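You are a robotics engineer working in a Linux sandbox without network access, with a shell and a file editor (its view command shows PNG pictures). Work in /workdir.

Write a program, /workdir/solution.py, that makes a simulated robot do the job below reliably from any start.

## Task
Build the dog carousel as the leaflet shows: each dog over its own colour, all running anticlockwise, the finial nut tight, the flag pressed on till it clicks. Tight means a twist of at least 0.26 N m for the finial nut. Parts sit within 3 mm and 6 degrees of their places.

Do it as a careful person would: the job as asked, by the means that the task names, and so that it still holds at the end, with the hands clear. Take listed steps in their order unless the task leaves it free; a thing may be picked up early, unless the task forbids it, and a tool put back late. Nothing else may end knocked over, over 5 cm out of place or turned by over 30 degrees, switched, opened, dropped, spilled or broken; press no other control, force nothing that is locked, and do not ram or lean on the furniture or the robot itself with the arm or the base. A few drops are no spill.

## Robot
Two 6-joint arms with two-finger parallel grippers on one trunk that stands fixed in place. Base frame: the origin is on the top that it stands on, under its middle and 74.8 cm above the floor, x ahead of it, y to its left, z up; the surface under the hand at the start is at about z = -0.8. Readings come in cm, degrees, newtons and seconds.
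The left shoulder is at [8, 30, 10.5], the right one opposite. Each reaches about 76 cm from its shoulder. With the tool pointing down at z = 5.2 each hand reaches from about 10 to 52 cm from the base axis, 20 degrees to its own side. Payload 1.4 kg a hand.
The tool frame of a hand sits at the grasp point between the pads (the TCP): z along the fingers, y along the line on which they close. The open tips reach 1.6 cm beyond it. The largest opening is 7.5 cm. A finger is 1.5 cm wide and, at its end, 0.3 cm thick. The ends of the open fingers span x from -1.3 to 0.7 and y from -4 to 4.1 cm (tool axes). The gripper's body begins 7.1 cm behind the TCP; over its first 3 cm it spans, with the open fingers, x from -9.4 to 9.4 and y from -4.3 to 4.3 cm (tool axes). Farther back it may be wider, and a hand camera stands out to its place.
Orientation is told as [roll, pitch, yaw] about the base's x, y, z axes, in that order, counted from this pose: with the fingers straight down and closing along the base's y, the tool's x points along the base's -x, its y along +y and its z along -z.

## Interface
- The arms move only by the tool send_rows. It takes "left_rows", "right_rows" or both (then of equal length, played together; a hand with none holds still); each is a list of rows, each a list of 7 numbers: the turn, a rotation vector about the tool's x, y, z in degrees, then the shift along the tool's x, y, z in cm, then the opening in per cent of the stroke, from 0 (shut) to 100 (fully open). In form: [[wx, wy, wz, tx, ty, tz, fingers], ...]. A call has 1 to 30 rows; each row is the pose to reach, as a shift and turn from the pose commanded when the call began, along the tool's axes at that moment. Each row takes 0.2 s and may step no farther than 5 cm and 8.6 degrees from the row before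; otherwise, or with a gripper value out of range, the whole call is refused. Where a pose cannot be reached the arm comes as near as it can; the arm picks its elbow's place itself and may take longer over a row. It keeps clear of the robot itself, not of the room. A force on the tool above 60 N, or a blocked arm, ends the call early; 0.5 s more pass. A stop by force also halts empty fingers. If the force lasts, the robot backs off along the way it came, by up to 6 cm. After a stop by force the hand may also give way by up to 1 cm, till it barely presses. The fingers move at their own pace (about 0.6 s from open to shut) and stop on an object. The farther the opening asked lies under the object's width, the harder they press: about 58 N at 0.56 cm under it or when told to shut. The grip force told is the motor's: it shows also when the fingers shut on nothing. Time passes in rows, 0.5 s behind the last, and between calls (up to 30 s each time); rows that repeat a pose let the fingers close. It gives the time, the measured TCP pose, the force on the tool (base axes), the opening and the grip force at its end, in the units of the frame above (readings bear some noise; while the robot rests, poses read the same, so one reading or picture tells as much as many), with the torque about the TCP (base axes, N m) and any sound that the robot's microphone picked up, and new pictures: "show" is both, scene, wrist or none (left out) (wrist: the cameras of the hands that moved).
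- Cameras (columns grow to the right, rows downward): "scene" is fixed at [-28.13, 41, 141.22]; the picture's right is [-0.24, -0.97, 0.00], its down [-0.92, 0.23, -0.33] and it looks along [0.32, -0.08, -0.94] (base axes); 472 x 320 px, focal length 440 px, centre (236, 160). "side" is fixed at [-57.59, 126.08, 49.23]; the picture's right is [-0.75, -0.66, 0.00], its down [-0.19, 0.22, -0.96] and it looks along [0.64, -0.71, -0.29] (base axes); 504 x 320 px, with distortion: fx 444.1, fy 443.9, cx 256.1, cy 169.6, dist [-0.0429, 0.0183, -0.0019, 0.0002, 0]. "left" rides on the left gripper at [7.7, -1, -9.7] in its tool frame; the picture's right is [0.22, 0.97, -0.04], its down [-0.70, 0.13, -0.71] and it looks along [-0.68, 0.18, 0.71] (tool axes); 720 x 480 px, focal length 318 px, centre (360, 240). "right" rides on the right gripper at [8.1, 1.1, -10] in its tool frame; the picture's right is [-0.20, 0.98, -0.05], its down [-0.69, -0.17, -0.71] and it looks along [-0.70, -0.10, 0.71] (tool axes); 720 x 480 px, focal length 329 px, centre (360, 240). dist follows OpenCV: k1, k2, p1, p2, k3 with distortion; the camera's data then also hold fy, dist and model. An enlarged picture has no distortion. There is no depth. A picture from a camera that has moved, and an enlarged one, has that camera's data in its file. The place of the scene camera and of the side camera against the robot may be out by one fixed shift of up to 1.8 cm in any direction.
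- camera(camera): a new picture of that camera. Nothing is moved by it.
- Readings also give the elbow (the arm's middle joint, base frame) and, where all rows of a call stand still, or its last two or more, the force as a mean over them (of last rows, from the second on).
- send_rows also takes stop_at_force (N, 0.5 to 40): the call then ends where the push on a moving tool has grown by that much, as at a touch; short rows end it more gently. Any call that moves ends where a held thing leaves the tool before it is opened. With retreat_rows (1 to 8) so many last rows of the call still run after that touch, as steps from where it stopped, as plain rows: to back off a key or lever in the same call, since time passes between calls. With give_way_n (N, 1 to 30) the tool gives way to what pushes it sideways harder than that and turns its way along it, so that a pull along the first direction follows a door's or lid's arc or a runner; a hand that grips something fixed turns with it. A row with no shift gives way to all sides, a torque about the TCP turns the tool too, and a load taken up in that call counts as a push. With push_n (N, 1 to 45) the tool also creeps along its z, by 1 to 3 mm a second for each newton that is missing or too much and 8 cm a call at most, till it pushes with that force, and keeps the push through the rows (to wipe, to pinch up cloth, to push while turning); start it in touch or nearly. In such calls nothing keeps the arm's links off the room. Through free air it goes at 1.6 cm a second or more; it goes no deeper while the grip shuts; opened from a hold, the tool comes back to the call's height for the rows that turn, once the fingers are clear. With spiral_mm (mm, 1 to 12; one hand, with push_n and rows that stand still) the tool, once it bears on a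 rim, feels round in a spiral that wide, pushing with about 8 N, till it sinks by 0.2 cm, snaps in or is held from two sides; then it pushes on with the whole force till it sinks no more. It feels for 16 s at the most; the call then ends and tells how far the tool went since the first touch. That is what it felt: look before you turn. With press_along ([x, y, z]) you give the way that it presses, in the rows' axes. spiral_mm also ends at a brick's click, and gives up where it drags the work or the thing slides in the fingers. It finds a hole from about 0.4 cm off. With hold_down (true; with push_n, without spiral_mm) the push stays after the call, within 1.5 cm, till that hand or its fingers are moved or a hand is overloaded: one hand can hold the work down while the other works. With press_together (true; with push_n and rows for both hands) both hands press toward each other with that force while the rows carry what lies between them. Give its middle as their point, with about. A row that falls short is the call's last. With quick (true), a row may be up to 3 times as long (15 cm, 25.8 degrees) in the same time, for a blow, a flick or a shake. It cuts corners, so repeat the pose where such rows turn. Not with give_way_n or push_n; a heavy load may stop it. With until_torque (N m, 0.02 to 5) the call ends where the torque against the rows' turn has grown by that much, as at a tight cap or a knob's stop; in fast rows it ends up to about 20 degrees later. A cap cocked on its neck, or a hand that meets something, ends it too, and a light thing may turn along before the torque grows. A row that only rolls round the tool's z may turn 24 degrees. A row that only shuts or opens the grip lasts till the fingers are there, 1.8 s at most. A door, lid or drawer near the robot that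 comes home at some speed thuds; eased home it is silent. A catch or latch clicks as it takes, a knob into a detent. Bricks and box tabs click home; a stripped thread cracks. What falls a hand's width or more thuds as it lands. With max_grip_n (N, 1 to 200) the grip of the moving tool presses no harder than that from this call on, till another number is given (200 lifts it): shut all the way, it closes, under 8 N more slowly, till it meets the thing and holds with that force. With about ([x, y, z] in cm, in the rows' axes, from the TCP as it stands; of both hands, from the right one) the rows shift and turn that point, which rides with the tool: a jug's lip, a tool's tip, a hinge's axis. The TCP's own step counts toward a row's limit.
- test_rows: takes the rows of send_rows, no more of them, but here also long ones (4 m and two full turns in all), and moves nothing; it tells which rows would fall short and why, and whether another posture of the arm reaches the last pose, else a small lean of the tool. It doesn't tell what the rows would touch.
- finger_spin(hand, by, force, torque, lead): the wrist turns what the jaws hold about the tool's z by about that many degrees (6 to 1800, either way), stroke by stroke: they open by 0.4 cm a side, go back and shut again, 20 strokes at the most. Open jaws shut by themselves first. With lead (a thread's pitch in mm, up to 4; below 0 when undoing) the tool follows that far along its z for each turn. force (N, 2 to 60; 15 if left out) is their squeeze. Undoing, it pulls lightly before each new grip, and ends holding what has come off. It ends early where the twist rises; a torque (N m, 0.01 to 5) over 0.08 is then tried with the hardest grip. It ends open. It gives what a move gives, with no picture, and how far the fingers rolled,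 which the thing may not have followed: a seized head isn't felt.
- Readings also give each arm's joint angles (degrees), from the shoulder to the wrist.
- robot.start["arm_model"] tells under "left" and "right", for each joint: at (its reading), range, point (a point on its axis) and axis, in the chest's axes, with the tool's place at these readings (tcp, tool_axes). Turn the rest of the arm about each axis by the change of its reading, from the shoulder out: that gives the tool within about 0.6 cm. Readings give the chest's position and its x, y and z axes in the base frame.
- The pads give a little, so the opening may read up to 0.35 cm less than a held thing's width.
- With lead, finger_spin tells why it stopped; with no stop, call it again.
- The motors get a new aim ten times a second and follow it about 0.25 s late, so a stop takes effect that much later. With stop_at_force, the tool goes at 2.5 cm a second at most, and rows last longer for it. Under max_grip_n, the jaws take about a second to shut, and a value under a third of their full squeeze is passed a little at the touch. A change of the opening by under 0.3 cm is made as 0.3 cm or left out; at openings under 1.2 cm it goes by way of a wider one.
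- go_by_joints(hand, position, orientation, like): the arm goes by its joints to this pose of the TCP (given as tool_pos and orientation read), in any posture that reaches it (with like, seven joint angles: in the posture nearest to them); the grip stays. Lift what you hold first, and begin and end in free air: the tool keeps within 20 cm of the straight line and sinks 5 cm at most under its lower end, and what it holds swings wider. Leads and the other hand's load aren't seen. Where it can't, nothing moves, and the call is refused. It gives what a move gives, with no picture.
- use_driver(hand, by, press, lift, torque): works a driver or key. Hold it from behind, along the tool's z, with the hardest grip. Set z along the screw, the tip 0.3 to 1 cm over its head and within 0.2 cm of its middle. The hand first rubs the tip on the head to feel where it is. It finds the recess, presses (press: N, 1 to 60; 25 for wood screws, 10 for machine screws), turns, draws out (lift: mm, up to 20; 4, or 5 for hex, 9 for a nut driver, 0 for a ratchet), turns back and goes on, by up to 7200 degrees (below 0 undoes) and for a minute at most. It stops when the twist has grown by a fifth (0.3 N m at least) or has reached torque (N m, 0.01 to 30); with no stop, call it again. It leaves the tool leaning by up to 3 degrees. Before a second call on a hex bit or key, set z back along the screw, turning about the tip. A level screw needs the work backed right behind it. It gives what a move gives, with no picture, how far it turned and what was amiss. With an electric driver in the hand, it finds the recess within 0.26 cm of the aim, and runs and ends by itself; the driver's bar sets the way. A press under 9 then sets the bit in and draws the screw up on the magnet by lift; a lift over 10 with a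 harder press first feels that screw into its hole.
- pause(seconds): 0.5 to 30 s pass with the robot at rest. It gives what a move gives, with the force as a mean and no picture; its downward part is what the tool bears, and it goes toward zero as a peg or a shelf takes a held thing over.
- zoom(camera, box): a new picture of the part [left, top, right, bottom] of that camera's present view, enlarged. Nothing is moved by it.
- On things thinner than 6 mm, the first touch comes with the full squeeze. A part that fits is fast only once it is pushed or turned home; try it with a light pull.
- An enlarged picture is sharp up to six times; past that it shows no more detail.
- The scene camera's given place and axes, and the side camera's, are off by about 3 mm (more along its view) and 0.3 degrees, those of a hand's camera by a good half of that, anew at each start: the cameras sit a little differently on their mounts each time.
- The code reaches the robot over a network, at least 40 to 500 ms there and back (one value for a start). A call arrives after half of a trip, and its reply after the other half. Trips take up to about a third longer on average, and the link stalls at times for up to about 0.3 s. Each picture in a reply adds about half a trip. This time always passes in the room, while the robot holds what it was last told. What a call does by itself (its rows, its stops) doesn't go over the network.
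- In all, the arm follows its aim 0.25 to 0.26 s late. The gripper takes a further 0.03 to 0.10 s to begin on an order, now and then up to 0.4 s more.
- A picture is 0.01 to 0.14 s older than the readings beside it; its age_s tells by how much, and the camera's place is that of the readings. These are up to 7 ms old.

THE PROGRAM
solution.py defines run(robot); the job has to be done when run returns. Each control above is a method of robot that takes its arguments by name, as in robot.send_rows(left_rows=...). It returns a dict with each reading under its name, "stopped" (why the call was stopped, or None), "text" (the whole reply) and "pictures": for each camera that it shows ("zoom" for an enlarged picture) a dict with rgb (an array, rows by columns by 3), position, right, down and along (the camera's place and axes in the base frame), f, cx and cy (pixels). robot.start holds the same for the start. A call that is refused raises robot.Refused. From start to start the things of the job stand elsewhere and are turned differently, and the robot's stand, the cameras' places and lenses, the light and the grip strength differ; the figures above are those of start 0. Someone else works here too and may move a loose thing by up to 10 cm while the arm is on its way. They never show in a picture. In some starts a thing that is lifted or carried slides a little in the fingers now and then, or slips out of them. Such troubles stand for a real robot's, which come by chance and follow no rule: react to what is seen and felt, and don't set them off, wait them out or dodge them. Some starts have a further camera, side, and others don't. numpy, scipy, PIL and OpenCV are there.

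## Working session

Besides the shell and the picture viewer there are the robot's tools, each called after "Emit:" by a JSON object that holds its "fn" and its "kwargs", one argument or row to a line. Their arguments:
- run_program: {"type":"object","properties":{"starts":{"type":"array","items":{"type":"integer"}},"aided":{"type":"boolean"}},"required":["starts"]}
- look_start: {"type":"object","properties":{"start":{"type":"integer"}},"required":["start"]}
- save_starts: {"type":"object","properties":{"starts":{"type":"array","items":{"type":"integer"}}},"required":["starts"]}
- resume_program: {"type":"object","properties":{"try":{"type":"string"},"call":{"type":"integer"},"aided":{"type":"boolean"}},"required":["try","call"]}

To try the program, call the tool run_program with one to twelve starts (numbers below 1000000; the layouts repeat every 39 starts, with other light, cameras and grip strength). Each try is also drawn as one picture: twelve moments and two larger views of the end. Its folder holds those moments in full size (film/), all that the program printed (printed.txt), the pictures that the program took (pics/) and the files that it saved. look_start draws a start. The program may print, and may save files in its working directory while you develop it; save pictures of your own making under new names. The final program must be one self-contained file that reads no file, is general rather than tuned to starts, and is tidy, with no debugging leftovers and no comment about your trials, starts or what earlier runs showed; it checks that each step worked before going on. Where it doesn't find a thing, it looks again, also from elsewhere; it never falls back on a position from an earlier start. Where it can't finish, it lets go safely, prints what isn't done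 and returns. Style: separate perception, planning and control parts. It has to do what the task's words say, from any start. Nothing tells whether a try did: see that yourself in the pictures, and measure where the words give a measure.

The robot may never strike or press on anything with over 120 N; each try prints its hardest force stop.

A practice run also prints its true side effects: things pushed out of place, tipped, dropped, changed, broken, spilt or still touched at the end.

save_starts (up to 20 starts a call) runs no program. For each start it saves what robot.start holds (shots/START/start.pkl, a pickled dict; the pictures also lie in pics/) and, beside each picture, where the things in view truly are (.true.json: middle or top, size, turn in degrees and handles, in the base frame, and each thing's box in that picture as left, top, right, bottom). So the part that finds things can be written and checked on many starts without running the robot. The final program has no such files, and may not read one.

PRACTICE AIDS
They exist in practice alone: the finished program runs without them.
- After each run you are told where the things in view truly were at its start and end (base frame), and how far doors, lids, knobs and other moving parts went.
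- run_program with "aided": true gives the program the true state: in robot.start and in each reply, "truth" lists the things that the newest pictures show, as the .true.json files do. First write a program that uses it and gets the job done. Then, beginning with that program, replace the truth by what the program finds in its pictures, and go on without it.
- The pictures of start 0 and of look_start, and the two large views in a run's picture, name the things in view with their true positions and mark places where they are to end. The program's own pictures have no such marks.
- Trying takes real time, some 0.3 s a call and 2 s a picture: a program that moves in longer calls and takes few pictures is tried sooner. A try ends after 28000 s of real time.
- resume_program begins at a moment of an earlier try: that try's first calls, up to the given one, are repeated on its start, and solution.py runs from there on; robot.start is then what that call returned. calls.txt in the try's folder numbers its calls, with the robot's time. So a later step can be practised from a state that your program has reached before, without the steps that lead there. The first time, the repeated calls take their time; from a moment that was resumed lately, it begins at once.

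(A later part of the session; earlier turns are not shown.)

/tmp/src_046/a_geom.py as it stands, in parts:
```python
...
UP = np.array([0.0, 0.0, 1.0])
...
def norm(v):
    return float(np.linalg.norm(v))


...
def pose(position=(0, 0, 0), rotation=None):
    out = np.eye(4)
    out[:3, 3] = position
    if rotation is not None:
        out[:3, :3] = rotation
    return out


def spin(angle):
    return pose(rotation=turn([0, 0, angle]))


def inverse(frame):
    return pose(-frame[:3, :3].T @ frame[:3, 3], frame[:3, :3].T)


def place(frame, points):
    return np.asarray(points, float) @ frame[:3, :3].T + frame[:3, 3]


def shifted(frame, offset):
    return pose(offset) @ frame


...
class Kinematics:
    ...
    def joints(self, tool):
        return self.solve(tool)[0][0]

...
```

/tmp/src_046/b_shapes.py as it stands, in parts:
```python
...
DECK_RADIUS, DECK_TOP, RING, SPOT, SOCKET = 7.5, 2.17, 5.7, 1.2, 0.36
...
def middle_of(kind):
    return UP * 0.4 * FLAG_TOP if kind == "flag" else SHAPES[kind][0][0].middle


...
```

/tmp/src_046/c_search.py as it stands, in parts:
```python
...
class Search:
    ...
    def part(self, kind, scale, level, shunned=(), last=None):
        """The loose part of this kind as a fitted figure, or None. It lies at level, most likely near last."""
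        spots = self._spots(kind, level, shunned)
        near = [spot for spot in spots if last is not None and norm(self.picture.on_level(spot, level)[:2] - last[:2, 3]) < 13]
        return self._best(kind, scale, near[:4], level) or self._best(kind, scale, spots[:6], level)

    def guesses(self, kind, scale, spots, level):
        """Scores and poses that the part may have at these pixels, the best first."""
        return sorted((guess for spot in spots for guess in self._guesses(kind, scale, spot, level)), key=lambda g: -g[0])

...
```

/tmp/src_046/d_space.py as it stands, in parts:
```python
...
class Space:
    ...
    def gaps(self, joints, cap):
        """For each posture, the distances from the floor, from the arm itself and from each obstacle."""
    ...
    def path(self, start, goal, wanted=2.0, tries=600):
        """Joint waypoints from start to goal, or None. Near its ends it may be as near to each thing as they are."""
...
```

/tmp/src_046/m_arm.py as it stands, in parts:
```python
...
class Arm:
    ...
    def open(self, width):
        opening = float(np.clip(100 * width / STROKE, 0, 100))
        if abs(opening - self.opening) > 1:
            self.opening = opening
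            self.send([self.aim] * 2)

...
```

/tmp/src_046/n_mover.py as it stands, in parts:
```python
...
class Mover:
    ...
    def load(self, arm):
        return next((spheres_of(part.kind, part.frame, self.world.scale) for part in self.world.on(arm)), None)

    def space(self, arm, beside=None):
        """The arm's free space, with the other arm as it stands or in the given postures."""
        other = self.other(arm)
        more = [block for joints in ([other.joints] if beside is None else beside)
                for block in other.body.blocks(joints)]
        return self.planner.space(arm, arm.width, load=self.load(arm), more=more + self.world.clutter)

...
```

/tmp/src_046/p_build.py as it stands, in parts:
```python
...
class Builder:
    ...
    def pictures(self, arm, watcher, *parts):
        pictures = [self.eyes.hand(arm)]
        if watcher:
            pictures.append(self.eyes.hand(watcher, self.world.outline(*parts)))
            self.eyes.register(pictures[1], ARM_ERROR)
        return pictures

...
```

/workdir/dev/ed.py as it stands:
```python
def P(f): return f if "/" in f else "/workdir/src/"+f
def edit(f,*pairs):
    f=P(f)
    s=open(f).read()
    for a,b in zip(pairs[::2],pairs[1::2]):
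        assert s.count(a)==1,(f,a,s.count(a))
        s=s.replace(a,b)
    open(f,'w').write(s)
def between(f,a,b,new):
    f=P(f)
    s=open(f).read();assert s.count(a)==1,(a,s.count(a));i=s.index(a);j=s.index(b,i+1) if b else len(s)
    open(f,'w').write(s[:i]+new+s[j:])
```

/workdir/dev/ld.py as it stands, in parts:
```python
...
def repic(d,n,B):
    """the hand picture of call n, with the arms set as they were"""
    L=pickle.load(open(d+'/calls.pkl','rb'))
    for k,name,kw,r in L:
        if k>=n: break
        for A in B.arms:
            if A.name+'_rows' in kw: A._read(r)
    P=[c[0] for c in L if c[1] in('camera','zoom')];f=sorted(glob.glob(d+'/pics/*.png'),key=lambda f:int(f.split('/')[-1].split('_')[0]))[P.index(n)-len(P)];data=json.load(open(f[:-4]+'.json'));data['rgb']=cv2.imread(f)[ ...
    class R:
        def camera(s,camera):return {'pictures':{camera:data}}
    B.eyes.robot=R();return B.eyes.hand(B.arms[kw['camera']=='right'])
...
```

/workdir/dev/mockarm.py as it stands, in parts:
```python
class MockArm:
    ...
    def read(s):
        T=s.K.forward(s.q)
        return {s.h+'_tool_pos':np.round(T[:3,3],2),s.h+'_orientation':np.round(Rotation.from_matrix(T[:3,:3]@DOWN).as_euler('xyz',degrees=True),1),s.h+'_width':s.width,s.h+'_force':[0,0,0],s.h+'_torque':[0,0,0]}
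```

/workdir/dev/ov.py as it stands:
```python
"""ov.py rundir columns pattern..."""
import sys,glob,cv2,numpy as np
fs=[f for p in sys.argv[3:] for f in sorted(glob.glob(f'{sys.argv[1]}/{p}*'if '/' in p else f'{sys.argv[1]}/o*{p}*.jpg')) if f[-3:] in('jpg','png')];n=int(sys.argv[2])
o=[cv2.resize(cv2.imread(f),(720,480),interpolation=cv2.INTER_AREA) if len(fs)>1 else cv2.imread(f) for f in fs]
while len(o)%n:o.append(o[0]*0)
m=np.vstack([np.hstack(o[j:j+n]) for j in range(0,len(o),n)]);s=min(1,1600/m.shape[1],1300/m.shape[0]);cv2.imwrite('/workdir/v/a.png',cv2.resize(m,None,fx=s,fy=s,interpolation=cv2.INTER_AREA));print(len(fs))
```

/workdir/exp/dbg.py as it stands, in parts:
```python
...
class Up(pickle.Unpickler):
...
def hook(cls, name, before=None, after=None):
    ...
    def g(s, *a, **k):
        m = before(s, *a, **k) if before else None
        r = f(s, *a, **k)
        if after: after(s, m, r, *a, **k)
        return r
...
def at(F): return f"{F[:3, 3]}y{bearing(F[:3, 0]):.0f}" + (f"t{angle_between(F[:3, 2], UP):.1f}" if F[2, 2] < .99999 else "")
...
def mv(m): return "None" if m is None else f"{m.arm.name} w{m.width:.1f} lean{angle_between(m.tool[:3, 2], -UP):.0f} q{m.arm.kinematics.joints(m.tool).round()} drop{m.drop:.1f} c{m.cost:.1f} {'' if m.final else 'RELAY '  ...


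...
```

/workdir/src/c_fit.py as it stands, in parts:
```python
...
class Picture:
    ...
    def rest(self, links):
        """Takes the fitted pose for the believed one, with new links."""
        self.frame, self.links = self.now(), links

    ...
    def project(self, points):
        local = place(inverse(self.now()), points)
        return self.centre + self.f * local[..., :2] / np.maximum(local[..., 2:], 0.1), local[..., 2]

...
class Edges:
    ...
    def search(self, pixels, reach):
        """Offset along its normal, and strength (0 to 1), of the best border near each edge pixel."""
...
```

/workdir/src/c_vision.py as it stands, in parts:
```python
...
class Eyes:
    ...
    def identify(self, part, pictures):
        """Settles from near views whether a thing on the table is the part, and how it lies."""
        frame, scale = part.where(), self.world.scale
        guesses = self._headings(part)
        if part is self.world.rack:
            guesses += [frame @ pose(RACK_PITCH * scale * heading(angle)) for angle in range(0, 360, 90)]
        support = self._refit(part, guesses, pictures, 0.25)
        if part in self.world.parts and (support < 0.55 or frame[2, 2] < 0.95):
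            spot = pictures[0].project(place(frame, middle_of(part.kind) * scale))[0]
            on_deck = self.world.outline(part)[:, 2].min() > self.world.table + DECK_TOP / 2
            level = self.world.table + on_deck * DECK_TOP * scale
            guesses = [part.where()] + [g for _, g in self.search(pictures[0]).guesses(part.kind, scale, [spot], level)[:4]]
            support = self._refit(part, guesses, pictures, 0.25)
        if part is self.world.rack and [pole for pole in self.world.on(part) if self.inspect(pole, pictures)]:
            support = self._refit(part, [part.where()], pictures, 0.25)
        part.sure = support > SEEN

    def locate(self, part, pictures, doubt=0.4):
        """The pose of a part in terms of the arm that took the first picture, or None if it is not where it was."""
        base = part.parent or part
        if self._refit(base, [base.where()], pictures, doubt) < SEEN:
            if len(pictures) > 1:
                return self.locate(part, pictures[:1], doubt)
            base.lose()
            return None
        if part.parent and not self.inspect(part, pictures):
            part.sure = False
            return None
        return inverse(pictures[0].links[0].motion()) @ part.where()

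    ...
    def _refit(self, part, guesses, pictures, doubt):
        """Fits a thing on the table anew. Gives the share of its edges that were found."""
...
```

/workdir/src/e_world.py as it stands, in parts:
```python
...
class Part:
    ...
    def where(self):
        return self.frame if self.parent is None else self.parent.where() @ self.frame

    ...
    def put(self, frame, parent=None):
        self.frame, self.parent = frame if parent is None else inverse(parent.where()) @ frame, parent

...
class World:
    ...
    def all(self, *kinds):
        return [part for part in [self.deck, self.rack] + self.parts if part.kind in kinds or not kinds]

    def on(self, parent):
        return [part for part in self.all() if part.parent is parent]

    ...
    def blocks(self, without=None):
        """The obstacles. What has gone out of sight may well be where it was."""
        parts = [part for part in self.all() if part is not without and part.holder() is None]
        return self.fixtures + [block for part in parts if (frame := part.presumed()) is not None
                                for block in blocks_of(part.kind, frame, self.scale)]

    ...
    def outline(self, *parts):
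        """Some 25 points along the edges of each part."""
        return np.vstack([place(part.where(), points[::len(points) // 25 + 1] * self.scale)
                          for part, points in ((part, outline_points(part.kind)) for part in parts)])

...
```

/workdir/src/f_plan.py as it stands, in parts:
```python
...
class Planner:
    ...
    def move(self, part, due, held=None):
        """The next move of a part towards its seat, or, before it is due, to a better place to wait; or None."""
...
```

```bash
cd /workdir && dev/lg runs/048_start67 '.' 170 | awk '/ADVANCE red/{f=1} f' | grep -v "find red None" | head -50
```

```text
763 == ADVANCE red 
763 plan red [14.46 16.75 .4]y157 left w1.1 lean2 q[47. -6. 136. 54. 89. 25.] drop0.0 c0.8 RELAY [18.59 10.41 .4]y38
768 _refit red 1.00 n86 g1 p1 d[. . .09 -.34 -.07 .] hand[.08 .02 -.18]
771 _refit red .95 n80 g1 p1 d[. . -.14 .01 -.17 .] hand[-. .04 -.07]
777 shut 1.1 22.9
789 lower 9 calls, short .11 F[.3 .3 1.8]
791 == ADVANCE red 
791 plan red [18.58 10.35 .4]y38 left w1.1 lean16 q[56. 1. 128. 55. 105. 96.] drop2.0 c3.2 
795 _refit red .32 n68 g1 p1 d[. -. -7.43 .65 -.02 .] hand[-.16 .01 -.23]
795 !! LOSE red locate sure
795 !! TROUBLE the red dog is not where it was
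795 == ADVANCE red 
807 find red [19.98 10.3 .4]y-15
814 _refit red .12 n386 g2 p2 d[. . 3.59 .03 -.08 .] hand[-.12 -.08 .1]
814 _refit red .15 n335 g5 p2 d[55.95 -78.02 -60.79 .57 -1.73 .56] hand[-.12 -.27 -.26]
814 !! LOSE red confirm 
827 find red [25.65 88.32 .4]y-8
833 _refit red .03 n274 g2 p2 d[. . .82 . .01 .] hand[-.07 -.01 -.1]
833 _refit red .03 n274 g5 p2 d[. . .82 . .01 .] hand[-.07 -.01 -.1]
833 !! LOSE red confirm 
885 find red [14.8 79.17 .4]y68
891 _refit red .00 n342 g2 p2 d[. . 1.21 -.03 .07 .] hand[.04 -.07 -.01]
891 _refit red .13 n307 g5 p2 d[. . 151.62 2.14 -1.53 .] hand[.12 -.06 -.02]
891 !! LOSE red confirm 
906 !! TROUBLE the red dog is not to be found
906 == ADVANCE red 
918 find red [19.99 10.31 .4]y-15
924 _refit red .25 n428 g2 p2 d[. . -.1 -.21 -.18 .] hand[.14 .35 .03]
924 _refit red .31 n344 g5 p2 d[170.19 -57.16 7.78 .18 -.6 2.67] hand[.01 -.13 -.33]
924 !! LOSE red confirm 
937 find red [25.65 88.32 .4]y-8
943 _refit red .01 n362 g2 p2 d[. . 2.55 .03 . .] hand[-. .02 -.01]
943 _refit red .03 n292 g5 p2 d[. . -33.16 4.29 -.41 .] hand[-.03 .08 -.]
943 !! LOSE red confirm 
995 !! TROUBLE the red dog is not to be found
995 == ADVANCE red 
1007 find red [19.99 10.3 .4]y-15
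1013 _refit red .33 n429 g2 p2 d[. . -4.44 -.21 -.15 .] hand[.11 -.06 -.02]
1013 _refit red .33 n429 g5 p2 d[. . -4.44 -.21 -.15 .] hand[.11 -.06 -.02]
1013 !! LOSE red confirm 
1025 find red [25.46 88.39 .4]y-12
1031 _refit red .06 n288 g2 p2 d[. . -2.67 -.13 .17 .] hand[.09 -.08 .05]
1031 _refit red .06 n288 g5 p2 d[. . -2.67 -.13 .17 .] hand[.09 -.08 .05]
1031 !! LOSE red confirm 
1100 !! TROUBLE the red dog is not to be found
1100 == ADVANCE red 
1112 find red [19.98 10.3 .4]y-15
1118 _refit red .30 n419 g2 p2 d[. . -4.14 -.17 -.13 .] hand[.08 -.11 -.03]
1118 _refit red .30 n419 g5 p2 d[. . -4.14 -.17 -.13 .] hand[.08 -.11 -.03]
1118 !! LOSE red confirm 
```

```bash
cd /workdir && python3 dev/ov.py runs/048_start67 3 0771_ref 0795_ref 0814_ref 1013_ref; dev/mvs runs/048_start67 776 791 | cut -c1-170; dev/lg runs/048_start67 'plan|TROUBLE|find red \[|shut' 150 | awk '$1>1120' | head -40
```

```text
6
776 l 1 at [13.94 16.52 2.79] trail [.17 -.13 .28] e[-.05 -.01 -.01] F [2.1 -3. -1.8] w 2.8
777 l 4 at [13.92 16.47 2.84] trail [.19 -.09 .23] err F [.3 .7 .4] w 1.1
778 l 4 at [14. 16.53 6.29] trail [.08 -.2 .42] e[.08 .06 -.05] F [.5 -.4 -2.3] w 1.1
779 l 30 at [18.83 10.6 6.16] trail [-.28 .06 -.15] err F [. .8 .5] w 1.1
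780 l 4 at [18.77 10.52 3.48] trail [-.07 -.01 -.17] e[.04 .01 -.05] F [.9 -.8 .3] w 1.1
781 l 1 at [18.71 10.43 3.39] trail [-.16 . -.34] e[-.01 -.08 .11] F [.4 -.4 2.4] w 1.1
782 l 1 at [18.75 10.51 3.18] trail [-.03 .07 -.27] e[.02 -.01 -.01] F [1.5 -.3 2.4] w 1.1
783 l 1 at [18.68 10.49 2.98] trail [-.16 .04 -.33] e[-.05 -.03 .01] F [.3 -.4 2.5] w 1.1
784 l 1 at [18.74 10.47 2.85] trail [.02 .17 -.33] e[.02 -.04 .06] F [.5 -.1 4.9] w 1.1
785 l 1 at [18.74 10.48 2.83] trail [-.04 .17 -.44] e[.02 -.03 .11] F [-1. 1.9 4.8] w 1.1
786 l 1 at [18.74 10.48 2.83] trail [-.08 .17 -.54] e[.02 -.03 .11] F [-.8 1. 4.6] w 1.1
787 l 1 at [18.73 10.46 2.83] trail [-.1 .21 -.63] e[.01 -.05 .11] F [.9 .3 4.7] w 1.1
788 l 1 at [18.74 10.47 2.84] trail [-.15 .22 -.72] e[.02 -.04 .11] F [.8 -1.5 5.7] w 1.1
789 l 1 at [18.72 10.46 2.86] trail [.03 -.01 -.18] err F [.3 .3 1.8] w 1.1
790 l 2 at [18.71 10.45 2.85] trail [.04 . -.17] err F [.5 .6 .7] w 2.0
791 l 5 at [18.83 10.37 7.31] trail [-.05 -.12 .56] e[.12 -.08 -.04] F [1.5 1.1 -2.5] w 2.0
1205 !! TROUBLE the red dog is not to be found
1217 find red [19.99 10.3 .4]y-15
1223 plan red [19.64 10.07 .4]y-19 left w1.1 lean16 q[54. -3. 132. 40. 98. 35.] drop2.0 c3.0 
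1235 shut 1.1 22.3
1268 !! TROUBLE the red dog is not seen over its place
1272 plan red [41.9 24.6 15.78]y29t25.3 left w1.1 lean16 q[54. -2. 131. 41. 99. 39.] drop2.0 c4.2 
1318 !! TROUBLE the red dog is not seen over its place
1323 plan red [18.2 38.63 8.84]y-63t4.9 left w1.1 lean16 q[54. -2. 131. 41. 99. 39.] drop0.0 c0.5 RELAY [15.74 52.35 .4]y98
1343 plan red [15.72 52.37 .4]y98 left w4.6 lean10 q[-60. -2. 129. 49. 82. -50.] drop3.3 c4.4 
1347 !! TROUBLE the red dog is not where it was
1359 find red [15.86 51.99 .4]y-76
1390 find red [15.83 50.91 .4]y-63
1450 !! TROUBLE the red dog is not to be found
1462 find red [15.85 51.93 .4]y103
1549 !! TROUBLE the red dog is not to be found
1561 find red [15.85 51.99 .4]y-76
1579 find red [25.58 88.35 .4]y-9
1607 find red [13.7 79.15 .4]y113
1622 find red [23.67 83.58 .4]y-88
1676 !! TROUBLE the red dog is not to be found
1689 find red [15.85 51.99 .4]y-76
1695 find red [25.6 88.36 .4]y-19
1779 !! TROUBLE the red dog is not to be found
1792 find red [15.85 51.99 .4]y-76
1810 find red [25.65 88.32 .4]y-7
1897 !! TROUBLE the red dog is not to be found
1897 !! TROUBLE the red dog could not be mounted
```

View /workdir/v/a.png

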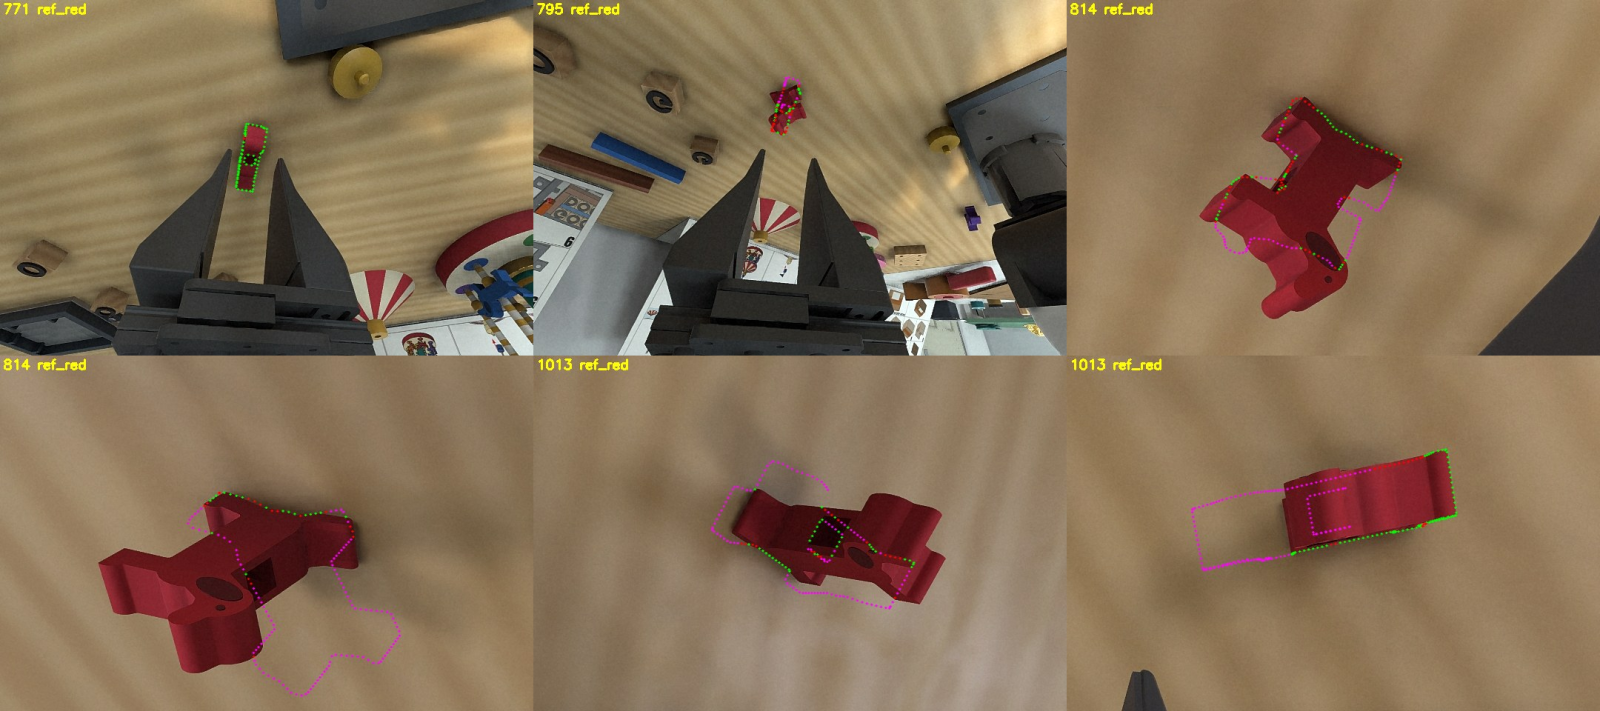

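```bash
cd /workdir && sed -n '181,216p' src/b_shapes.py; grep -n "def part" -A62 src/c_search.py
```

```text
MAIN_PAINT = {"foot": "gold", "column": "teal", "pole": "white", "ceiling": "pink", "roof": "red", "nut": "gold",
              "flag": "blue", **{colour: colour for colour in DOGS}}
RACK_HOLES = np.array([[x * RACK_PITCH, y * RACK_PITCH, POLE_SEAT] for x in (-1, 0, 1) for y in (-0.5, 0.5)])


@functools.cache
def outline_points(kind, step=0.5):
    return np.vstack([surface.edges(1e3 * UP, step)[0] + offset for surface, offset in SHAPES[kind]])


def middle_of(kind):
    return UP * 0.4 * FLAG_TOP if kind == "flag" else SHAPES[kind][0][0].middle


@functools.cache
def rests(kind):
    """The poses in which a part can lie, its middle over the origin; the usual ones come first."""
    upright = (0, 0, -1)
    downs = {"column": [upright, (1, 0, 0)], "pole": [(1, 0, 0.033)], "nut": [upright, (1, 0, 0), (0.76, 0, 0.65)],
             "flag": [(0.34, 0.94, 0), (0.34, -0.94, 0), upright],
             **dict.fromkeys(DOGS, [upright, (0, 1, 0), (0, -1, 0), (-0.087, 0, 1)])}
    out = []
    for down in unit(downs.get(kind, [upright])):
        axis = np.cross(down, -UP)
        frame = pose(rotation=turn(unit(axis) * angle_between(down, -UP))) @ pose(-middle_of(kind))
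        out.append(shifted(frame, -UP * place(frame, outline_points(kind, 0.1))[:, 2].min()))
    return out


def scaled(frame, scale):
    return pose(frame[:3, 3] * scale, frame[:3, :3])


def is_round(kind, frame):
    """Whether a part looks the same however it is turned on the table."""
    return kind not in DOGS + ("flag", "deck", "rack") and abs(frame[2, 2]) > 0.95
181:    def part(self, kind, scale, level, shunned=(), last=None):
182-        """The loose part of this kind as a fitted figure, or None. It lies at level, most likely near last."""
183-        spots = self._spots(kind, level, shunned)
184-        near = [spot for spot in spots if last is not None and norm(self.picture.on_level(spot, level)[:2] - last[:2, 3]) < 13]
185-        return self._best(kind, scale, near[:4], level) or self._best(kind, scale, spots[:6], level)
186-
187-    def guesses(self, kind, scale, spots, level):
188-        """Scores and poses that the part may have at these pixels, the best first."""
189-        return sorted((guess for spot in spots for guess in self._guesses(kind, scale, spot, level)), key=lambda g: -g[0])
190-
191-    def _best(self, kind, scale, spots, level):
192-        guesses = self.guesses(kind, scale, spots, level)
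193-        best = None
194-        for score, frame in guesses[:5]:
195-            if score > max(0.2, guesses[0][0] - 0.2):
196-                figure = Figure(kind, frame, scale, [sliding(kind, frame, scale, 6, 0.3)])
197-                Fit([self.picture], [figure] + self.known).refine((5, 3, 2.5))
198-                figure.merit = score + figure.support()
199-                if figure.support() > 0.3 and figure.found > 10 and figure.merit > (best.merit if best else 0.95):
200-                    best = figure
201-        return best
202-
203-    def _open(self, point):
204-        """Whether a point lies in the searched area with no leaflet before it."""
205-        sight = point + unit(self.eye - point) * np.arange(0.0, 40.0)[:, None]
206-        return (((point[:2] > self.low) & (point[:2] < self.high)).all()
207-                and all(wall.distance(sight).min() > -0.5 for wall in self.walls))
208-
209-    def _spots(self, kind, level, shunned):
210-        """Pixels in the middle of patches that have the part's colour and about its size."""
211-        shrink = min(1.0, 3.0 / self.sharpness)
212-        size = SHAPES[kind][0][0].bound * (1.8 if kind == "flag" else 1.0) * self.sharpness * shrink
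213-
214-        def blurred(layer, share):
215-            small = cv2.resize(layer, None, fx=shrink, fy=shrink, interpolation=cv2.INTER_AREA)
216-            return cv2.GaussianBlur(small, (0, 0), share * size)
217-
218-        like = self.like(MAIN_PAINT[kind]) ** 2
219-        if kind == "pole":
220-            white, gold = (cv2.GaussianBlur(layer, (0, 0), 0.5 * self.sharpness) for layer in self._bands())
221-            like = np.sqrt(white * (gold + 0.01))
222-        answer = blurred(like, 0.45) - blurred(like, 1.0)
223-        rows, columns = np.nonzero((answer == cv2.dilate(answer, disc(size / 2))) & (answer > 0.1 * answer.max()))
224-        spots = (np.stack([columns, rows], 1)[np.argsort(-answer[rows, columns])[:60]] + 0.5) / shrink
225-        return [spot for spot, point in zip(spots, self.picture.on_level(spots, level + 1.0))
226-                if self._open(point) and all(norm(point[:2] - other[:2, 3]) > 2.5 for other in shunned)]
227-
228-    def _guesses(self, kind, scale, spot, level):
229-        """Scores and poses of the part's likeness laid over a spot, for every way that it may lie."""
230-        bound = np.linalg.norm(outline_points(kind) - middle_of(kind), axis=1).max()
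231-        half, free = (30, 18) if kind == "pole" else (20, 10)
232-        step = 1.4 * bound * self.picture.f / self.picture.project(self.picture.on_level(spot, level))[1] / half
233-        grid = np.float32(spot + step * np.stack(np.mgrid[-half - free:half + free + 1,
234-                                                          -half - free:half + free + 1][::-1], -1))
235-        taken = cv2.remap(np.float32(self.taken), grid, None, cv2.INTER_NEAREST).astype(int)
236-        window = functools.cache(lambda name: cv2.remap(self.likeness(name), grid, None, 1) * (taken & alike(name) == 0))
237-        rays = self.picture.rays(grid[free:-free, free:-free]).reshape(-1, 3)
238-
239-        def amount(name, mask):
240-            return cv2.matchTemplate(window(name), np.float32(mask), cv2.TM_CCORR)
241-
242-        for rest in rests(kind):
243-            height = level + place(rest, middle_of(kind))[2] * scale
```

```bash
cd /workdir && sed -n '/^class Space/,$p' src/d_space.py; sed -n '1,75p' src/n_mover.py
```

```text
class Space:
    """Clearances and paths of one arm, with a given opening and load, among obstacles. girth is its own radius."""

    def __init__(self, body, blocks, floor, width, load=None, girth=-np.inf):
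        self.body, self.blocks, self.floor, self.width, self.load = body, blocks, floor, width, load
        self.kinematics, self.girth = body.kinematics, girth

    def gaps(self, joints, cap):
        """For each posture, the distances from the floor, from the arm itself and from each obstacle."""
        joints = np.atleast_2d(joints)
        centres, radii = self.body.spheres(joints, self.width, self.load)
        low, high = (centres - radii[:, None]).min(1), (centres + radii[:, None]).max(1)
        out = np.full((len(joints), len(self.blocks) + 2), cap)
        out[:, 0], out[:, 1] = low[:, 2] - self.floor, self._from_itself(joints, centres[:, :-12], radii[:-12])
        for column, block in enumerate(self.blocks, 2):
            middle = block.frame[:3, 3]
            near = np.flatnonzero((np.maximum(low - middle, middle - high) - block.extent).max(1) < cap)
            if len(near):
                out[near, column] = (block.distance(centres[near]) - radii).min(1)
        return np.minimum(out, cap)

    def clearance(self, joints, cap=4.0):
        return self.gaps(joints, cap).min(1)

    def _from_itself(self, joints, centres, radii):
        """How well the hand keeps off the upper arm, and the wrist off the axis about which the arm swings."""
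        points = self.kinematics.chain(joints)[1] - self.kinematics.base
        offset, along = centres - self.kinematics.base - points[:, :1], unit(points[:, 1:2] - points[:, :1])
        reach = np.clip((offset * along).sum(-1, keepdims=True), 0.0, self.kinematics.UPPER)
        ahead = (points[:, 3, :2] * unit(points[:, 0, :2])).sum(1)
        return np.minimum((np.linalg.norm(offset - reach * along, axis=-1) - radii).min(1), ahead) - self.girth

    def tool_clearance(self, tools, cap=4.0):
        """Clearance of tool poses; poses out of reach get a large negative value."""
        joints, margin = self.kinematics.solve(tools)
        out = np.full(len(joints), -9.0)
        if (margin > 0).any():
            out[margin > 0] = self.clearance(joints[margin > 0], cap)
        return out

    def path(self, start, goal, wanted=2.0, tries=600):
        """Joint waypoints from start to goal, or None. Near its ends it may be as near to each thing as they are."""
        ends = np.array([start, goal])
        tight = self.gaps(ends, wanted + 0.15) - 0.15

        def free(a, b):
            steps = np.linspace(a, b, int(np.abs(b - a).max() / 1.5) + 2)
            away = np.abs(steps[:, None] - ends).max(-1, keepdims=True)
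            need = np.minimum((tight + 0.12 * np.maximum(away - 3.0, 0.0)).min(1), wanted)
            return bool((self.gaps(steps, wanted + 0.1) >= need).all())

        if free(start, goal):
            return [start, goal]
        for lift in (10, 20, 35, 50):
            for first, second in ((1, 1), (0, 1), (1, 0)):
                route = [start, self._raised(start, lift * first), self._raised(goal, lift * second), goal]
                if all(free(a, b) for a, b in zip(route, route[1:])):
                    return self._shortened(route, free)
        route = self._grown(start, goal, free, tries)
        return self._shortened(route, free) if route else None

    def way_out(self, start, directions, wanted=1.5):
        """Joint waypoints along the direction that leads into the open while coming the least nearer to anything."""
        tool, ways = self.kinematics.forward(start), []
        for rank, direction in enumerate(directions):
            route = self.kinematics.solve([shifted(tool, far * direction) for far in np.arange(0, 22, 0.5)])[0]
            route = np.clip(route, *self.kinematics.limits.T)
            gaps = self.gaps(route, wanted)
            count = gaps.min(1).argmax() + 1
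            nearing = (np.minimum(gaps[0], 0.4) - gaps[:count]).max()
            ways.append((10 * max(nearing, 0.1) - gaps[count - 1].min() + 0.01 * (count + rank), route[1:count]))
        return min(ways, key=lambda way: way[0])[1]

    def _raised(self, joints, lift):
        limits = self.kinematics.limits
        return np.clip(joints + lift * np.array([0, -0.7, 0.0, 0.3, 0, 0]), limits[:, 0] + 3, limits[:, 1] - 3)

    def _grown(self, start, goal, free, tries):
        random = np.random.default_rng(0)
        low = np.minimum(np.minimum(start, goal), [min(start[0], goal[0]) - 25, -50, 40, -10, 45, -100])
        high = np.maximum(np.maximum(start, goal), [max(start[0], goal[0]) + 25, 30, 140, 86, 135, 100])
        low, high = np.maximum(low, self.kinematics.limits[:, 0]), np.minimum(high, self.kinematics.limits[:, 1])
        trees = [[[start]], [[goal]]]
        for attempt in range(tries):
            own, other = trees[attempt % 2], trees[1 - attempt % 2]
            target = random.uniform(low, high)
            branch = min(own, key=lambda b: norm(b[-1] - target))
            step = target - branch[-1]
            new = branch[-1] + step * min(1.0, random.uniform(8, 50) / norm(step))
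            if not free(branch[-1], new):
                continue
            own.append(branch + [new])
            mate = min(other, key=lambda b: norm(b[-1] - new))
            if free(new, mate[-1]):
                route = own[-1] + mate[::-1]
                return route[::-1] if attempt % 2 else route
        return None

    @staticmethod
    def _shortened(route, free):
        out, at = [route[0]], 0
        while at < len(route) - 1:
            at = next(k for k in range(len(route) - 1, at, -1) if k == at + 1 or free(route[at], route[k]))
            out.append(route[at])
        return out


# ======================================================================================
# Control: both arms on their ways
# ======================================================================================

SLIM = 1.5  # opening of an idle hand


class Mover:
    """Brings the arms from place to place, clear of the work and of each other."""

    def __init__(self, world, planner, arms):
        self.world, self.planner, self.arms = world, planner, arms

    def other(self, arm):
        return self.arms[arm is self.arms[0]]

    def load(self, arm):
        return next((spheres_of(part.kind, part.frame, self.world.scale) for part in self.world.on(arm)), None)

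    def space(self, arm, beside=None):
        """The arm's free space, with the other arm as it stands or in the given postures."""
        other = self.other(arm)
        more = [block for joints in ([other.joints] if beside is None else beside)
                for block in other.body.blocks(joints)]
        return self.planner.space(arm, arm.width, load=self.load(arm), more=more + self.world.clutter)

    def rise(self, arm):
        """Takes a hand straight up and folds the arm."""
        tool, route = arm.where(), []
        across = unit(np.cross(tool[:3, 3] - arm.kinematics.base, UP))
        for height in np.arange(2.0, 31.0 - tool[2, 3], 2.0):
            joints, margin = arm.kinematics.solve([shifted(turned_about(tool, tool[:3, 3], lean * across), height * UP)
                                                   for lean in range(0, 80, 2)])
            route.append(joints[(margin > 2).argmax()])
        self.go(arm, route + [np.append(arm.joints[0], FOLDED)])

    def go(self, arm, route, pace=3.5):
        stopped = arm.follow(route, pace)
        if stopped:
            raise Trouble(f"the {arm.name} arm was stopped: {stopped}")

    def park(self, arm, drawback=lambda joints: 0):
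        """Takes an arm to that free parking posture which has the least drawback."""
        space = self.space(arm)
        self.travel(arm, min(parkings(arm), key=lambda joints: (-space.clearance(joints, 1.0)[0], drawback(joints))), False)

    def make_room(self, arm, postures, anyway=False):
        """Parks the other arm if it is in the way of these postures."""
        other = self.other(arm)

        def hindrance(joints):
            space = Space(arm.body, other.body.blocks(joints), -np.inf, arm.width, self.load(arm))
            return 2 - space.gaps(postures, 2.0)[:, 2:].min()

        if anyway or hindrance(other.joints):
            self.park(other, hindrance)

    def travel(self, arm, joints, may_park=True, wanted=2.0):
        if np.abs(joints - arm.joints).max() < 0.05:
            return
        direct = np.linspace(arm.joints, joints, 12)[2:]
        if may_park:
            self.make_room(arm, direct)
        if arm.kinematics.margin(joints) < 0 or self.space(arm).clearance(joints)[0] < -ARM_GAP / 2:
            raise Trouble(f"the {arm.name} arm cannot go there")
        route = self.space(arm).path(arm.joints, joints, wanted, 150)
        if route is None and may_park:
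            self.make_room(arm, direct, True)
        route = route or self.space(arm).path(arm.joints, joints, 1.0)
        if route is None:
            raise Trouble(f"the {arm.name} arm has no free way")
        self.go(arm, route[1:])
```

```bash
cd /workdir && export OMP_NUM_THREADS=1 && sed -n '75,86p' src/n_mover.py; sed -n '242,257p' src/c_search.py; ls runs/048_start63/k16* | head -5; cat > /tmp/t4.py <<'E'
exec(open('/workdir/dev/ld.py').read())
B=load('/workdir/runs/048_start63/k1633_*');A=B.arms[1];S=B.mover.space(A);g=S.gaps(A.joints,3.0)[0]
print(A.joints,A.kinematics.base,A.kinematics.limits.T,A.where()[:3,3],B.arms[0].joints)
for k in np.flatnonzero(g<2.9):print(k,g[k].round(2),k>1 and (S.blocks[k-2].frame[:3,3],S.blocks[k-2].extent))
m=B.move;goal=A.kinematics.joints(shifted(m.target@inverse(B.world.on(A)[0].frame),2.7*UP));print(goal)
for w,tr in((1.0,600),(1.0,3000),(.5,600),(.2,600),(0.05,600)):
    t=time.time();r=S.path(A.joints,goal,w,tr);print(w,tr,r and np.round(r),f'{time.time()-t:.1f}')
E
python3 /tmp/t4.py; dev/lg runs/048_start72 'robot.s body|TROUBLE|plan (green|orange)' 170; grep -h "robot's body" runs/04[368]_*/log.txt | wc -l
```

```text
    def withdraw(self, arm):
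        """Takes a hand clear of the work: a full one straight up, an empty one by the freest way."""
        x, _, z = arm.where()[:3, :3].T
        slants = [unit(heading(angle) + rise * UP) for rise in (2, 0.6, 0.1) for angle in range(0, 360, 45)]
        directions = [UP] if self.world.on(arm) else [UP, unit(UP - 2 * z), -z, unit(-x - z), unit(x - z), *slants]
        space = self.space(arm, [])
        space.girth = -np.inf
        if space.clearance(arm.joints)[0] < 1.3 and len(route := space.way_out(arm.joints, directions)):
            self.go(arm, route, 1.2)

    def ready(self, arm, width):
        for rest in rests(kind):
            height = level + place(rest, middle_of(kind))[2] * scale
            doubt = 0.0 if rest[2, 2] > 0.95 or kind in ("flag", "pole") else 0.12 if rest[2, 2] > -0.5 else 0.25
            found = []
            for angle in [0] if is_round(kind, rest) else range(0, 360, 4 if kind == "pole" else 15):
                frame = pose([*self.picture.on_level(spot, height)[:2], level]) @ spin(angle) @ scaled(rest, scale)
                paints = cast([Figure(kind, frame, scale)], self.eye, rays)[1].reshape(2 * half + 1, -1)
                body = np.uint8(paints != NOTHING)
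                ring = cv2.dilate(body, disc(6)) - cv2.dilate(body, disc(1))
                score = sum(amount(list(PAINTS)[p], paints == p) for p in np.unique(paints[body > 0])) / body.sum()
                score -= amount(MAIN_PAINT[kind], ring) / math.sqrt(ring.sum() * body.sum()) + doubt
                y, x = np.unravel_index(score.argmax(), score.shape)
                shift = self.picture.on_level(grid[y + half, x + half], height) - self.picture.on_level(spot, height)
                found.append((float(score[y, x]), shifted(frame, shift)))
            yield from (guess for k, guess in enumerate(found)
                        if guess[0] >= max(found[k - 1][0], found[(k + 1) % len(found)][0]))
runs/048_start63/k1607_flag.pk
runs/048_start63/k1617_flag.pk
runs/048_start63/k1633_flag.pk
runs/048_start63/k1634_flag.pk
runs/048_start63/k1635_flag.pk
[100.79 -26.13 132.87  73.46 133.62  71.94] [  6.26 -30.57   0.64] [[-148.    -88.     24.76  -88.      2.   -118.  ]
 [ 173.    118.    175.     88.    178.    118.  ]] [ 11.69 -15.42  10.86] [-112.3   -25.15   85.38   69.67   89.69   -0.26]
3 0.22 (array([-15.56,  -0.48,   0.4 ]), array([ 19.,   5., 100.]))
[ 29.39  21.07  76.17  63.99  44.74 114.2 ]
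1.0 600 None 1.6
1.0 3000 [[101. -26. 133.  73. 134.  72.]
 [ 49. -38. 125.  76. 108.  64.]
 [ 29.  21.  76.  64.  45. 114.]] 1.8
0.5 600 [[101. -26. 133.  73. 134.  72.]
 [ 56. -35. 126.  78. 100.  91.]
 [ 29.  21.  76.  64.  45. 114.]] 1.0
0.2 600 [[101. -26. 133.  73. 134.  72.]
 [ 56. -35. 126.  78. 100.  91.]
 [ 29.  21.  76.  64.  45. 114.]] 1.0
0.05 600 [[101. -26. 133.  73. 134.  72.]
 [ 98. -32. 128.  64. 132.  30.]
 [ 76. -28. 103.  63. 108.  16.]
 [ 29.  21.  76.  64.  45. 114.]] 0.2
667 plan green [6.45 8.03 .4]y178 right w1.1 lean4 q[84. 26. 96. 58. 93. 88.] drop0.0 c1.3 RELAY [12.8 5.69 .4]y-7
693 plan green [12.81 5.82 .4]y-7 left w1.1 lean10 q[76. . 128. 55. 81. -110.] drop2.8 c3.3 
831 plan orange [8.63 16.37 .4]y-144 left w1.1 lean4 q[92. -23. 146. 54. 87. -52.] drop0.0 c4.0 RELAY [12.89 5.82 .4]y-67
836 !! TROUBLE something has been moved
857 plan orange [8.63 16.37 .4]y-144 left w1.1 lean4 q[92. -23. 146. 54. 87. -52.] drop0.0 c4.0 RELAY [12.89 5.82 .4]y-67
867 > send_rows left hand out of reach, approached as far as the arm can: row 1 (row 1: the arm would meet the robot's body; short by .6 cm and .0 degrees)
868 !! TROUBLE the left arm was stopped
869 plan orange [8.55 16.18 .4]y-145 left w1.1 lean10 q[86. -27. 148. 54. 82. -59.] drop3.5 c8.3 
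874 > send_rows left hand out of reach, approached as far as the arm can: row 3 (row 3: the arm would meet the robot's body; short by .6 cm and .0 degrees)
875 !! TROUBLE the left arm was stopped
876 plan orange [8.46 16.23 .4]y-145 left w1.1 lean10 q[86. -27. 148. 54. 82. -58.] drop3.5 c9.9 
881 > send_rows left hand out of reach, approached as far as the arm can: row 3 (row 3: the arm would meet the robot's body; short by .4 cm and .0 degrees)
882 !! TROUBLE the left arm was stopped
883 plan orange [8.49 16.22 .4]y-145 left w4.5 lean2 q[74. -15. 140. 56. 90. 19.] drop0.0 c4.1 RELAY [12.89 5.82 .4]y-67
910 plan orange [12.85 5.81 .4]y-67 left w1.1 lean16 q[74. -6. 134. 36. 92. 8.] drop2.1 c2.3 
1094 plan green [38.96 22.27 3.88]y110t2.0 left w0.0 lean20 q[-2. 26. 88. 67. 70. -1.] drop0.0 c0.0 PUSH [-.1 -.04 -.]
16
```

```bash
cd /workdir && export OMP_NUM_THREADS=1 && python3 - <<'E'
exec(open('dev/ed.py').read())
edit('b_shapes.py','''[upright, (0, 1, 0), (0, -1, 0), (-0.087, 0, 1)])}''','''[upright, (0, 1, 0), (0, -1, 0), (-0.087, 0, 1), (-1, 0, -0.196), (1, 0, -0.41)])}''')
edit('c_search.py','''0.12 if rest[2, 2] > -0.5 else 0.25''','''0.12 if abs(rest[2, 2]) < 0.1 else 0.25''')
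edit('n_mover.py','''        route = route or self.space(arm).path(arm.joints, joints, 1.0)
''','''        for least, tries in ((1.0, 1000), (0.6, 2000), (0.3, 3000)):
            route = route or self.space(arm).path(arm.joints, joints, least, tries)
''')
edit('d_space.py','''    def path(self, start, goal, wanted=2.0, tries=600):''','''    def path(self, start, goal, wanted, tries):''',
'''        random = np.random.default_rng(0)
        low =''','''        random = np.random.default_rng(tries)
        low =''')
E
grep -n "\.path(" src/*.py dev/*.py | cut -c1-140; cat > /tmp/t5.py <<'E'
exec(open('/workdir/dev/ld.py').read())
d='/workdir/runs/048_start67';L=pickle.load(open(d+'/calls.pkl','rb'));Z=[c[0] for c in L if c[1]=='zoom' and c[2]['camera']!='scene']
shot=lambda *a:None;say0=say;say=lambda *a:None
for n,k,(x,y,yaw) in ((814,'0795',(19.98,10.3,-15)),(924,'0906',(19.98,10.3,-15)),(1013,'0995',(19.98,10.3,-15)),(1118,'1100',(19.98,10.3,-15)),(1366,'1347',(15.86,52,-76)),(1469,'1450',(15.85,51.93,103)),(1568,'1549',(15.86,52,-76))):
    B=load(f'{d}/k{k}_*');ns=[z for z in Z if z<=n][-2:];P=[repic(d,z,B) for z in ns];r=B.world.all('red')[0];r.put(pose([x,y,.4])@spin(yaw))
    spot=P[0].project(place(r.where(),middle_of('red')*B.world.scale))[0];g=B.eyes.search(P[0]).guesses('red',B.world.scale,[spot],.4)
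    B.eyes.identify(r,P);s=B.eyes._refit(r,[r.where()],P,.25);print(ns,[(round(a,2),round(float(F[2,2]),2)) for a,F in g[:6]],at(r.where()),r.sure,f'{s:.2f}')
    if n in(814,1366) and r.sure:t=time.time();r.failures=[];print('   ',mv(B.planner.move(r,True)),f'{time.time()-t:.0f}s')
E
python3 /tmp/t5.py
```

```text
src/g_views.py:75:                    if space.path(arm.joints, posture, 1.0, 100):
src/n_mover.py:68:        route = self.space(arm).path(arm.joints, joints, wanted, 150)
src/n_mover.py:72:            route = route or self.space(arm).path(arm.joints, joints, least, tries)
[811, 814] [(0.62, 0.19), (0.54, 1.0), (0.53, 1.0), (0.52, 0.0), (0.5, 0.0), (0.48, 0.0)] [18.05 10.63  2.03]y160t78.9 True 0.92
    right w1.1 lean32 q[53. 45. 75. 68. 59. 69.] drop0.0 c6.0 RELAY [18.57 10.57  0.4 ]y-22 6s
[921, 924] [(0.62, 1.0), (0.59, 1.0), (0.55, 0.19), (0.46, 0.38), (0.44, 0.19), (0.43, -1.0)] [18.08 10.55  2.03]y160t78.9 True 0.97
[1010, 1013] [(0.51, 1.0), (0.5, 1.0), (0.35, 0.38), (0.35, 0.0), (0.34, 0.0), (0.33, 0.0)] [19.98 10.3   0.4 ]y-15 False 0.32
[1115, 1118] [(0.53, 1.0), (0.53, 1.0), (0.38, 0.0), (0.37, 0.0), (0.36, 0.38), (0.36, 0.0)] [19.98 10.3   0.4 ]y-15 False 0.31
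[1363, 1366] [(0.56, 0.0), (0.56, 1.0), (0.55, 0.19), (0.51, 0.0), (0.51, 1.0), (0.45, 0.0)] [16.11 50.2   2.03]y-85t78.9 True 0.97
    left w1.1 lean10 q[-61.  -3. 131.  47.  95.  35.] drop0.0 c0.2 RELAY [19.15 48.68  2.03]y-142t78.9 7s
[1465, 1468] [(0.56, 0.19), (0.55, 0.0), (0.54, 1.0), (0.51, 1.0), (0.5, 0.0), (0.45, 0.0)] [16.07 50.15  2.03]y-85t78.9 True 0.97
[1564, 1567] [(0.57, 0.0), (0.55, 0.19), (0.55, 1.0), (0.51, 0.0), (0.5, 1.0), (0.47, 0.0)] [16.06 50.18  2.03]y-85t78.9 True 0.96
```

```bash
cd /workdir && export OMP_NUM_THREADS=1 && python3 - <<'E'
exec(open('dev/ed.py').read())
between('c_vision.py','''        if part in self.world.parts and (support < 0.55 or frame[2, 2] < 0.95):
''','''        if part is self.world.rack and [pole''','''        for picture in pictures[:2] if part in self.world.parts else []:
            if support < 0.55 or frame[2, 2] < 0.95 and picture is pictures[0]:
                support = self._refit(part, [part.where()] + self._ways_to_lie(part, picture), pictures, 0.25)
''')
edit('c_vision.py','''    def locate(self, part''','''    def _ways_to_lie(self, part, picture):
        """The likeliest poses of a loose part about where it is, among them one on each of its faces."""
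        world = self.world
        spot = picture.project(place(part.where(), middle_of(part.kind) * world.scale))[0]
        on_deck = world.outline(part)[:, 2].min() > world.table + DECK_TOP / 2
        found = self.search(picture).guesses(part.kind, world.scale, [spot], world.table + on_deck * DECK_TOP * world.scale)
        return [frame for rank, (_, frame) in enumerate(found)
                if rank < 4 or all(norm(frame[2] - better[2]) > 0.01 for _, better in found[:rank])]

    def locate(self, part''')
E
ls runs/048_start67/pics | wc -l; ls /tmp/t5.py && python3 /tmp/t5.py | sed -E 's/\[\(.*\)\]//'
```

```text
1270
/tmp/t5.py
[811, 814]  [18.05 10.63  2.03]y160t78.9 True 0.92
    right w1.1 lean32 q[53. 45. 75. 68. 59. 69.] drop0.0 c6.0 RELAY [18.57 10.57  0.4 ]y-22 6s
[921, 924]  [18.08 10.55  2.03]y160t78.9 True 0.97
[1010, 1013]  [18.09 10.71  2.03]y160t78.9 True 0.98
[1115, 1118]  [18.14 10.7   2.03]y160t78.9 True 0.99
[1363, 1366]  [16.11 50.2   2.03]y-85t78.9 True 0.97
    left w1.1 lean10 q[-61.  -3. 131.  47.  95.  35.] drop0.0 c0.2 RELAY [19.15 48.68  2.03]y-142t78.9 7s
[1465, 1468]  [16.07 50.15  2.03]y-85t78.9 True 0.97
[1564, 1567]  [16.06 50.18  2.03]y-85t78.9 True 0.96
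```

```bash
cd /workdir && cat dev/build.py | cut -c1-200; cat > exp/stop.py <<'E'
TR = [0]
hook("Builder", "recover", lambda s, part: TR.__setitem__(0, TR[0] + 1))
def STOP(B, part): return part.kind == "purple" or TR[0] >= 6
E
python3 dev/build.py --resume runs/048_start67/k0795_red.pk exp/stop.py; sed -n '793,797p' runs/048_start67/calls.txt | cut -c1-100
```

```text
"""build.py [--final] [--resume file.pk] [extra.py ...]"""
import sys,glob,base64,re
a=sys.argv[1:];s=''.join(open(f).read() for f in sorted(glob.glob('/workdir/src/*.py')))
if a[:1]!=['--final']:
    s+=open('/workdir/exp/dbg.py').read()
    if a[:1]==['--resume']:
        n=int(re.search(r'/[ks](\d+)_',a[1])[1]);s+=f"\nRESUME_AT={n}\nRESUME={base64.b64encode(open(a[1],'rb').read())!r}\n";a=a[2:];print('resume at',n)
    for f in a:s+='\n\n'+open(f).read()
compile(s,'solution.py','exec');open('/workdir/solution.py','w').write(s)
resume at 795
793 1226.2 s send_rows
794 1226.4 s zoom
795 1227.2 s camera
796 1234.1 s send_rows
797 1235.0 s send_rows
```

Emit:
{"fn": "resume_program", "kwargs": {
  "try": "runs/048_start67",
  "call": 795,
  "aided": true
}}

```text
start 67: the program ran to its end; ended at 1389 s after 104 calls; force stops 0; side effects: none; picture: runs/049_start67/film.png
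truly, at the start (base frame, cm): carousel deck middle [34.4, 40.1, 8.4], turned 98.0 degrees; carousel column middle [45.4, 38.9, 3.9], turned -13.0 degrees; carousel ceiling middle [40.6, 57.6, 0.8], turned -102.0 degrees; striped carousel roof middle [41.1, 25.2, 1.7], turned -65.0 degrees; carousel pole middle [27.4, 61.9, 5.4], turned -79.0 degrees; red card dog middle [15.1, 15.9, 0.7], turned 156.0 degrees; carousel pole middle [26.2, 58.6, 5.4], turned 104.0 degrees; orange card dog middle [20.0, 15.6, 0.7], turned 79.0 degrees; carousel pole middle [25.1, 55.2, 5.4], turned 126.0 degrees; yellow card dog middle [23.7, 32.8, 0.7], turned 14.0 degrees; carousel pole middle [30.8, 60.8, 5.4], turned 109.0 degrees; green card dog middle [22.4, 38.8, 0.7], turned -33.0 degrees; carousel pole middle [29.6, 57.4, 5.4], turned -169.0 degrees; blue card dog middle [18.0, 9.2, 0.7], turned 135.0 degrees; carousel pole middle [28.5, 54.0, 5.4], turned -52.0 degrees; purple card dog middle [12.6, 42.2, 0.7], turned -103.0 degrees
truly, at the end (base frame, cm): carousel deck middle [34.4, 40.1, 8.4], turned 98.0 degrees; column foot middle [34.3, 40.1, 1.9], turned 67.0 degrees; carousel column middle [34.3, 40.1, 6.9], turned -5.0 degrees; carousel ceiling middle [40.6, 57.6, 0.8], turned -102.0 degrees; striped carousel roof middle [41.1, 25.2, 1.7], turned -65.0 degrees; carousel pole middle [37.6, 35.8, 5.4], turned -160.0 degrees; red card dog middle [39.7, 41.0, 4.3], turned 97.0 degrees; carousel pole middle [29.0, 39.4, 5.4], turned 56.0 degrees; orange card dog middle [36.1, 45.1, 4.3], turned 158.0 degrees; carousel pole middle [36.3, 45.0, 5.4], turned 92.0 degrees; yellow card dog middle [31.0, 44.2, 4.3], turned -142.0 degrees; carousel pole middle [31.1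, 44.3, 5.4], turned 135.0 degrees; green card dog middle [29.0, 39.2, 4.3], turned -84.0 degrees; carousel pole middle [32.5, 35.1, 5.4], turned -173.0 degrees; blue card dog middle [32.6, 35.0, 4.3], turned -23.0 degrees; carousel pole middle [39.7, 40.9, 5.4], turned -101.0 degrees
calls 899 wall 208 cpu 25 MB 312
```

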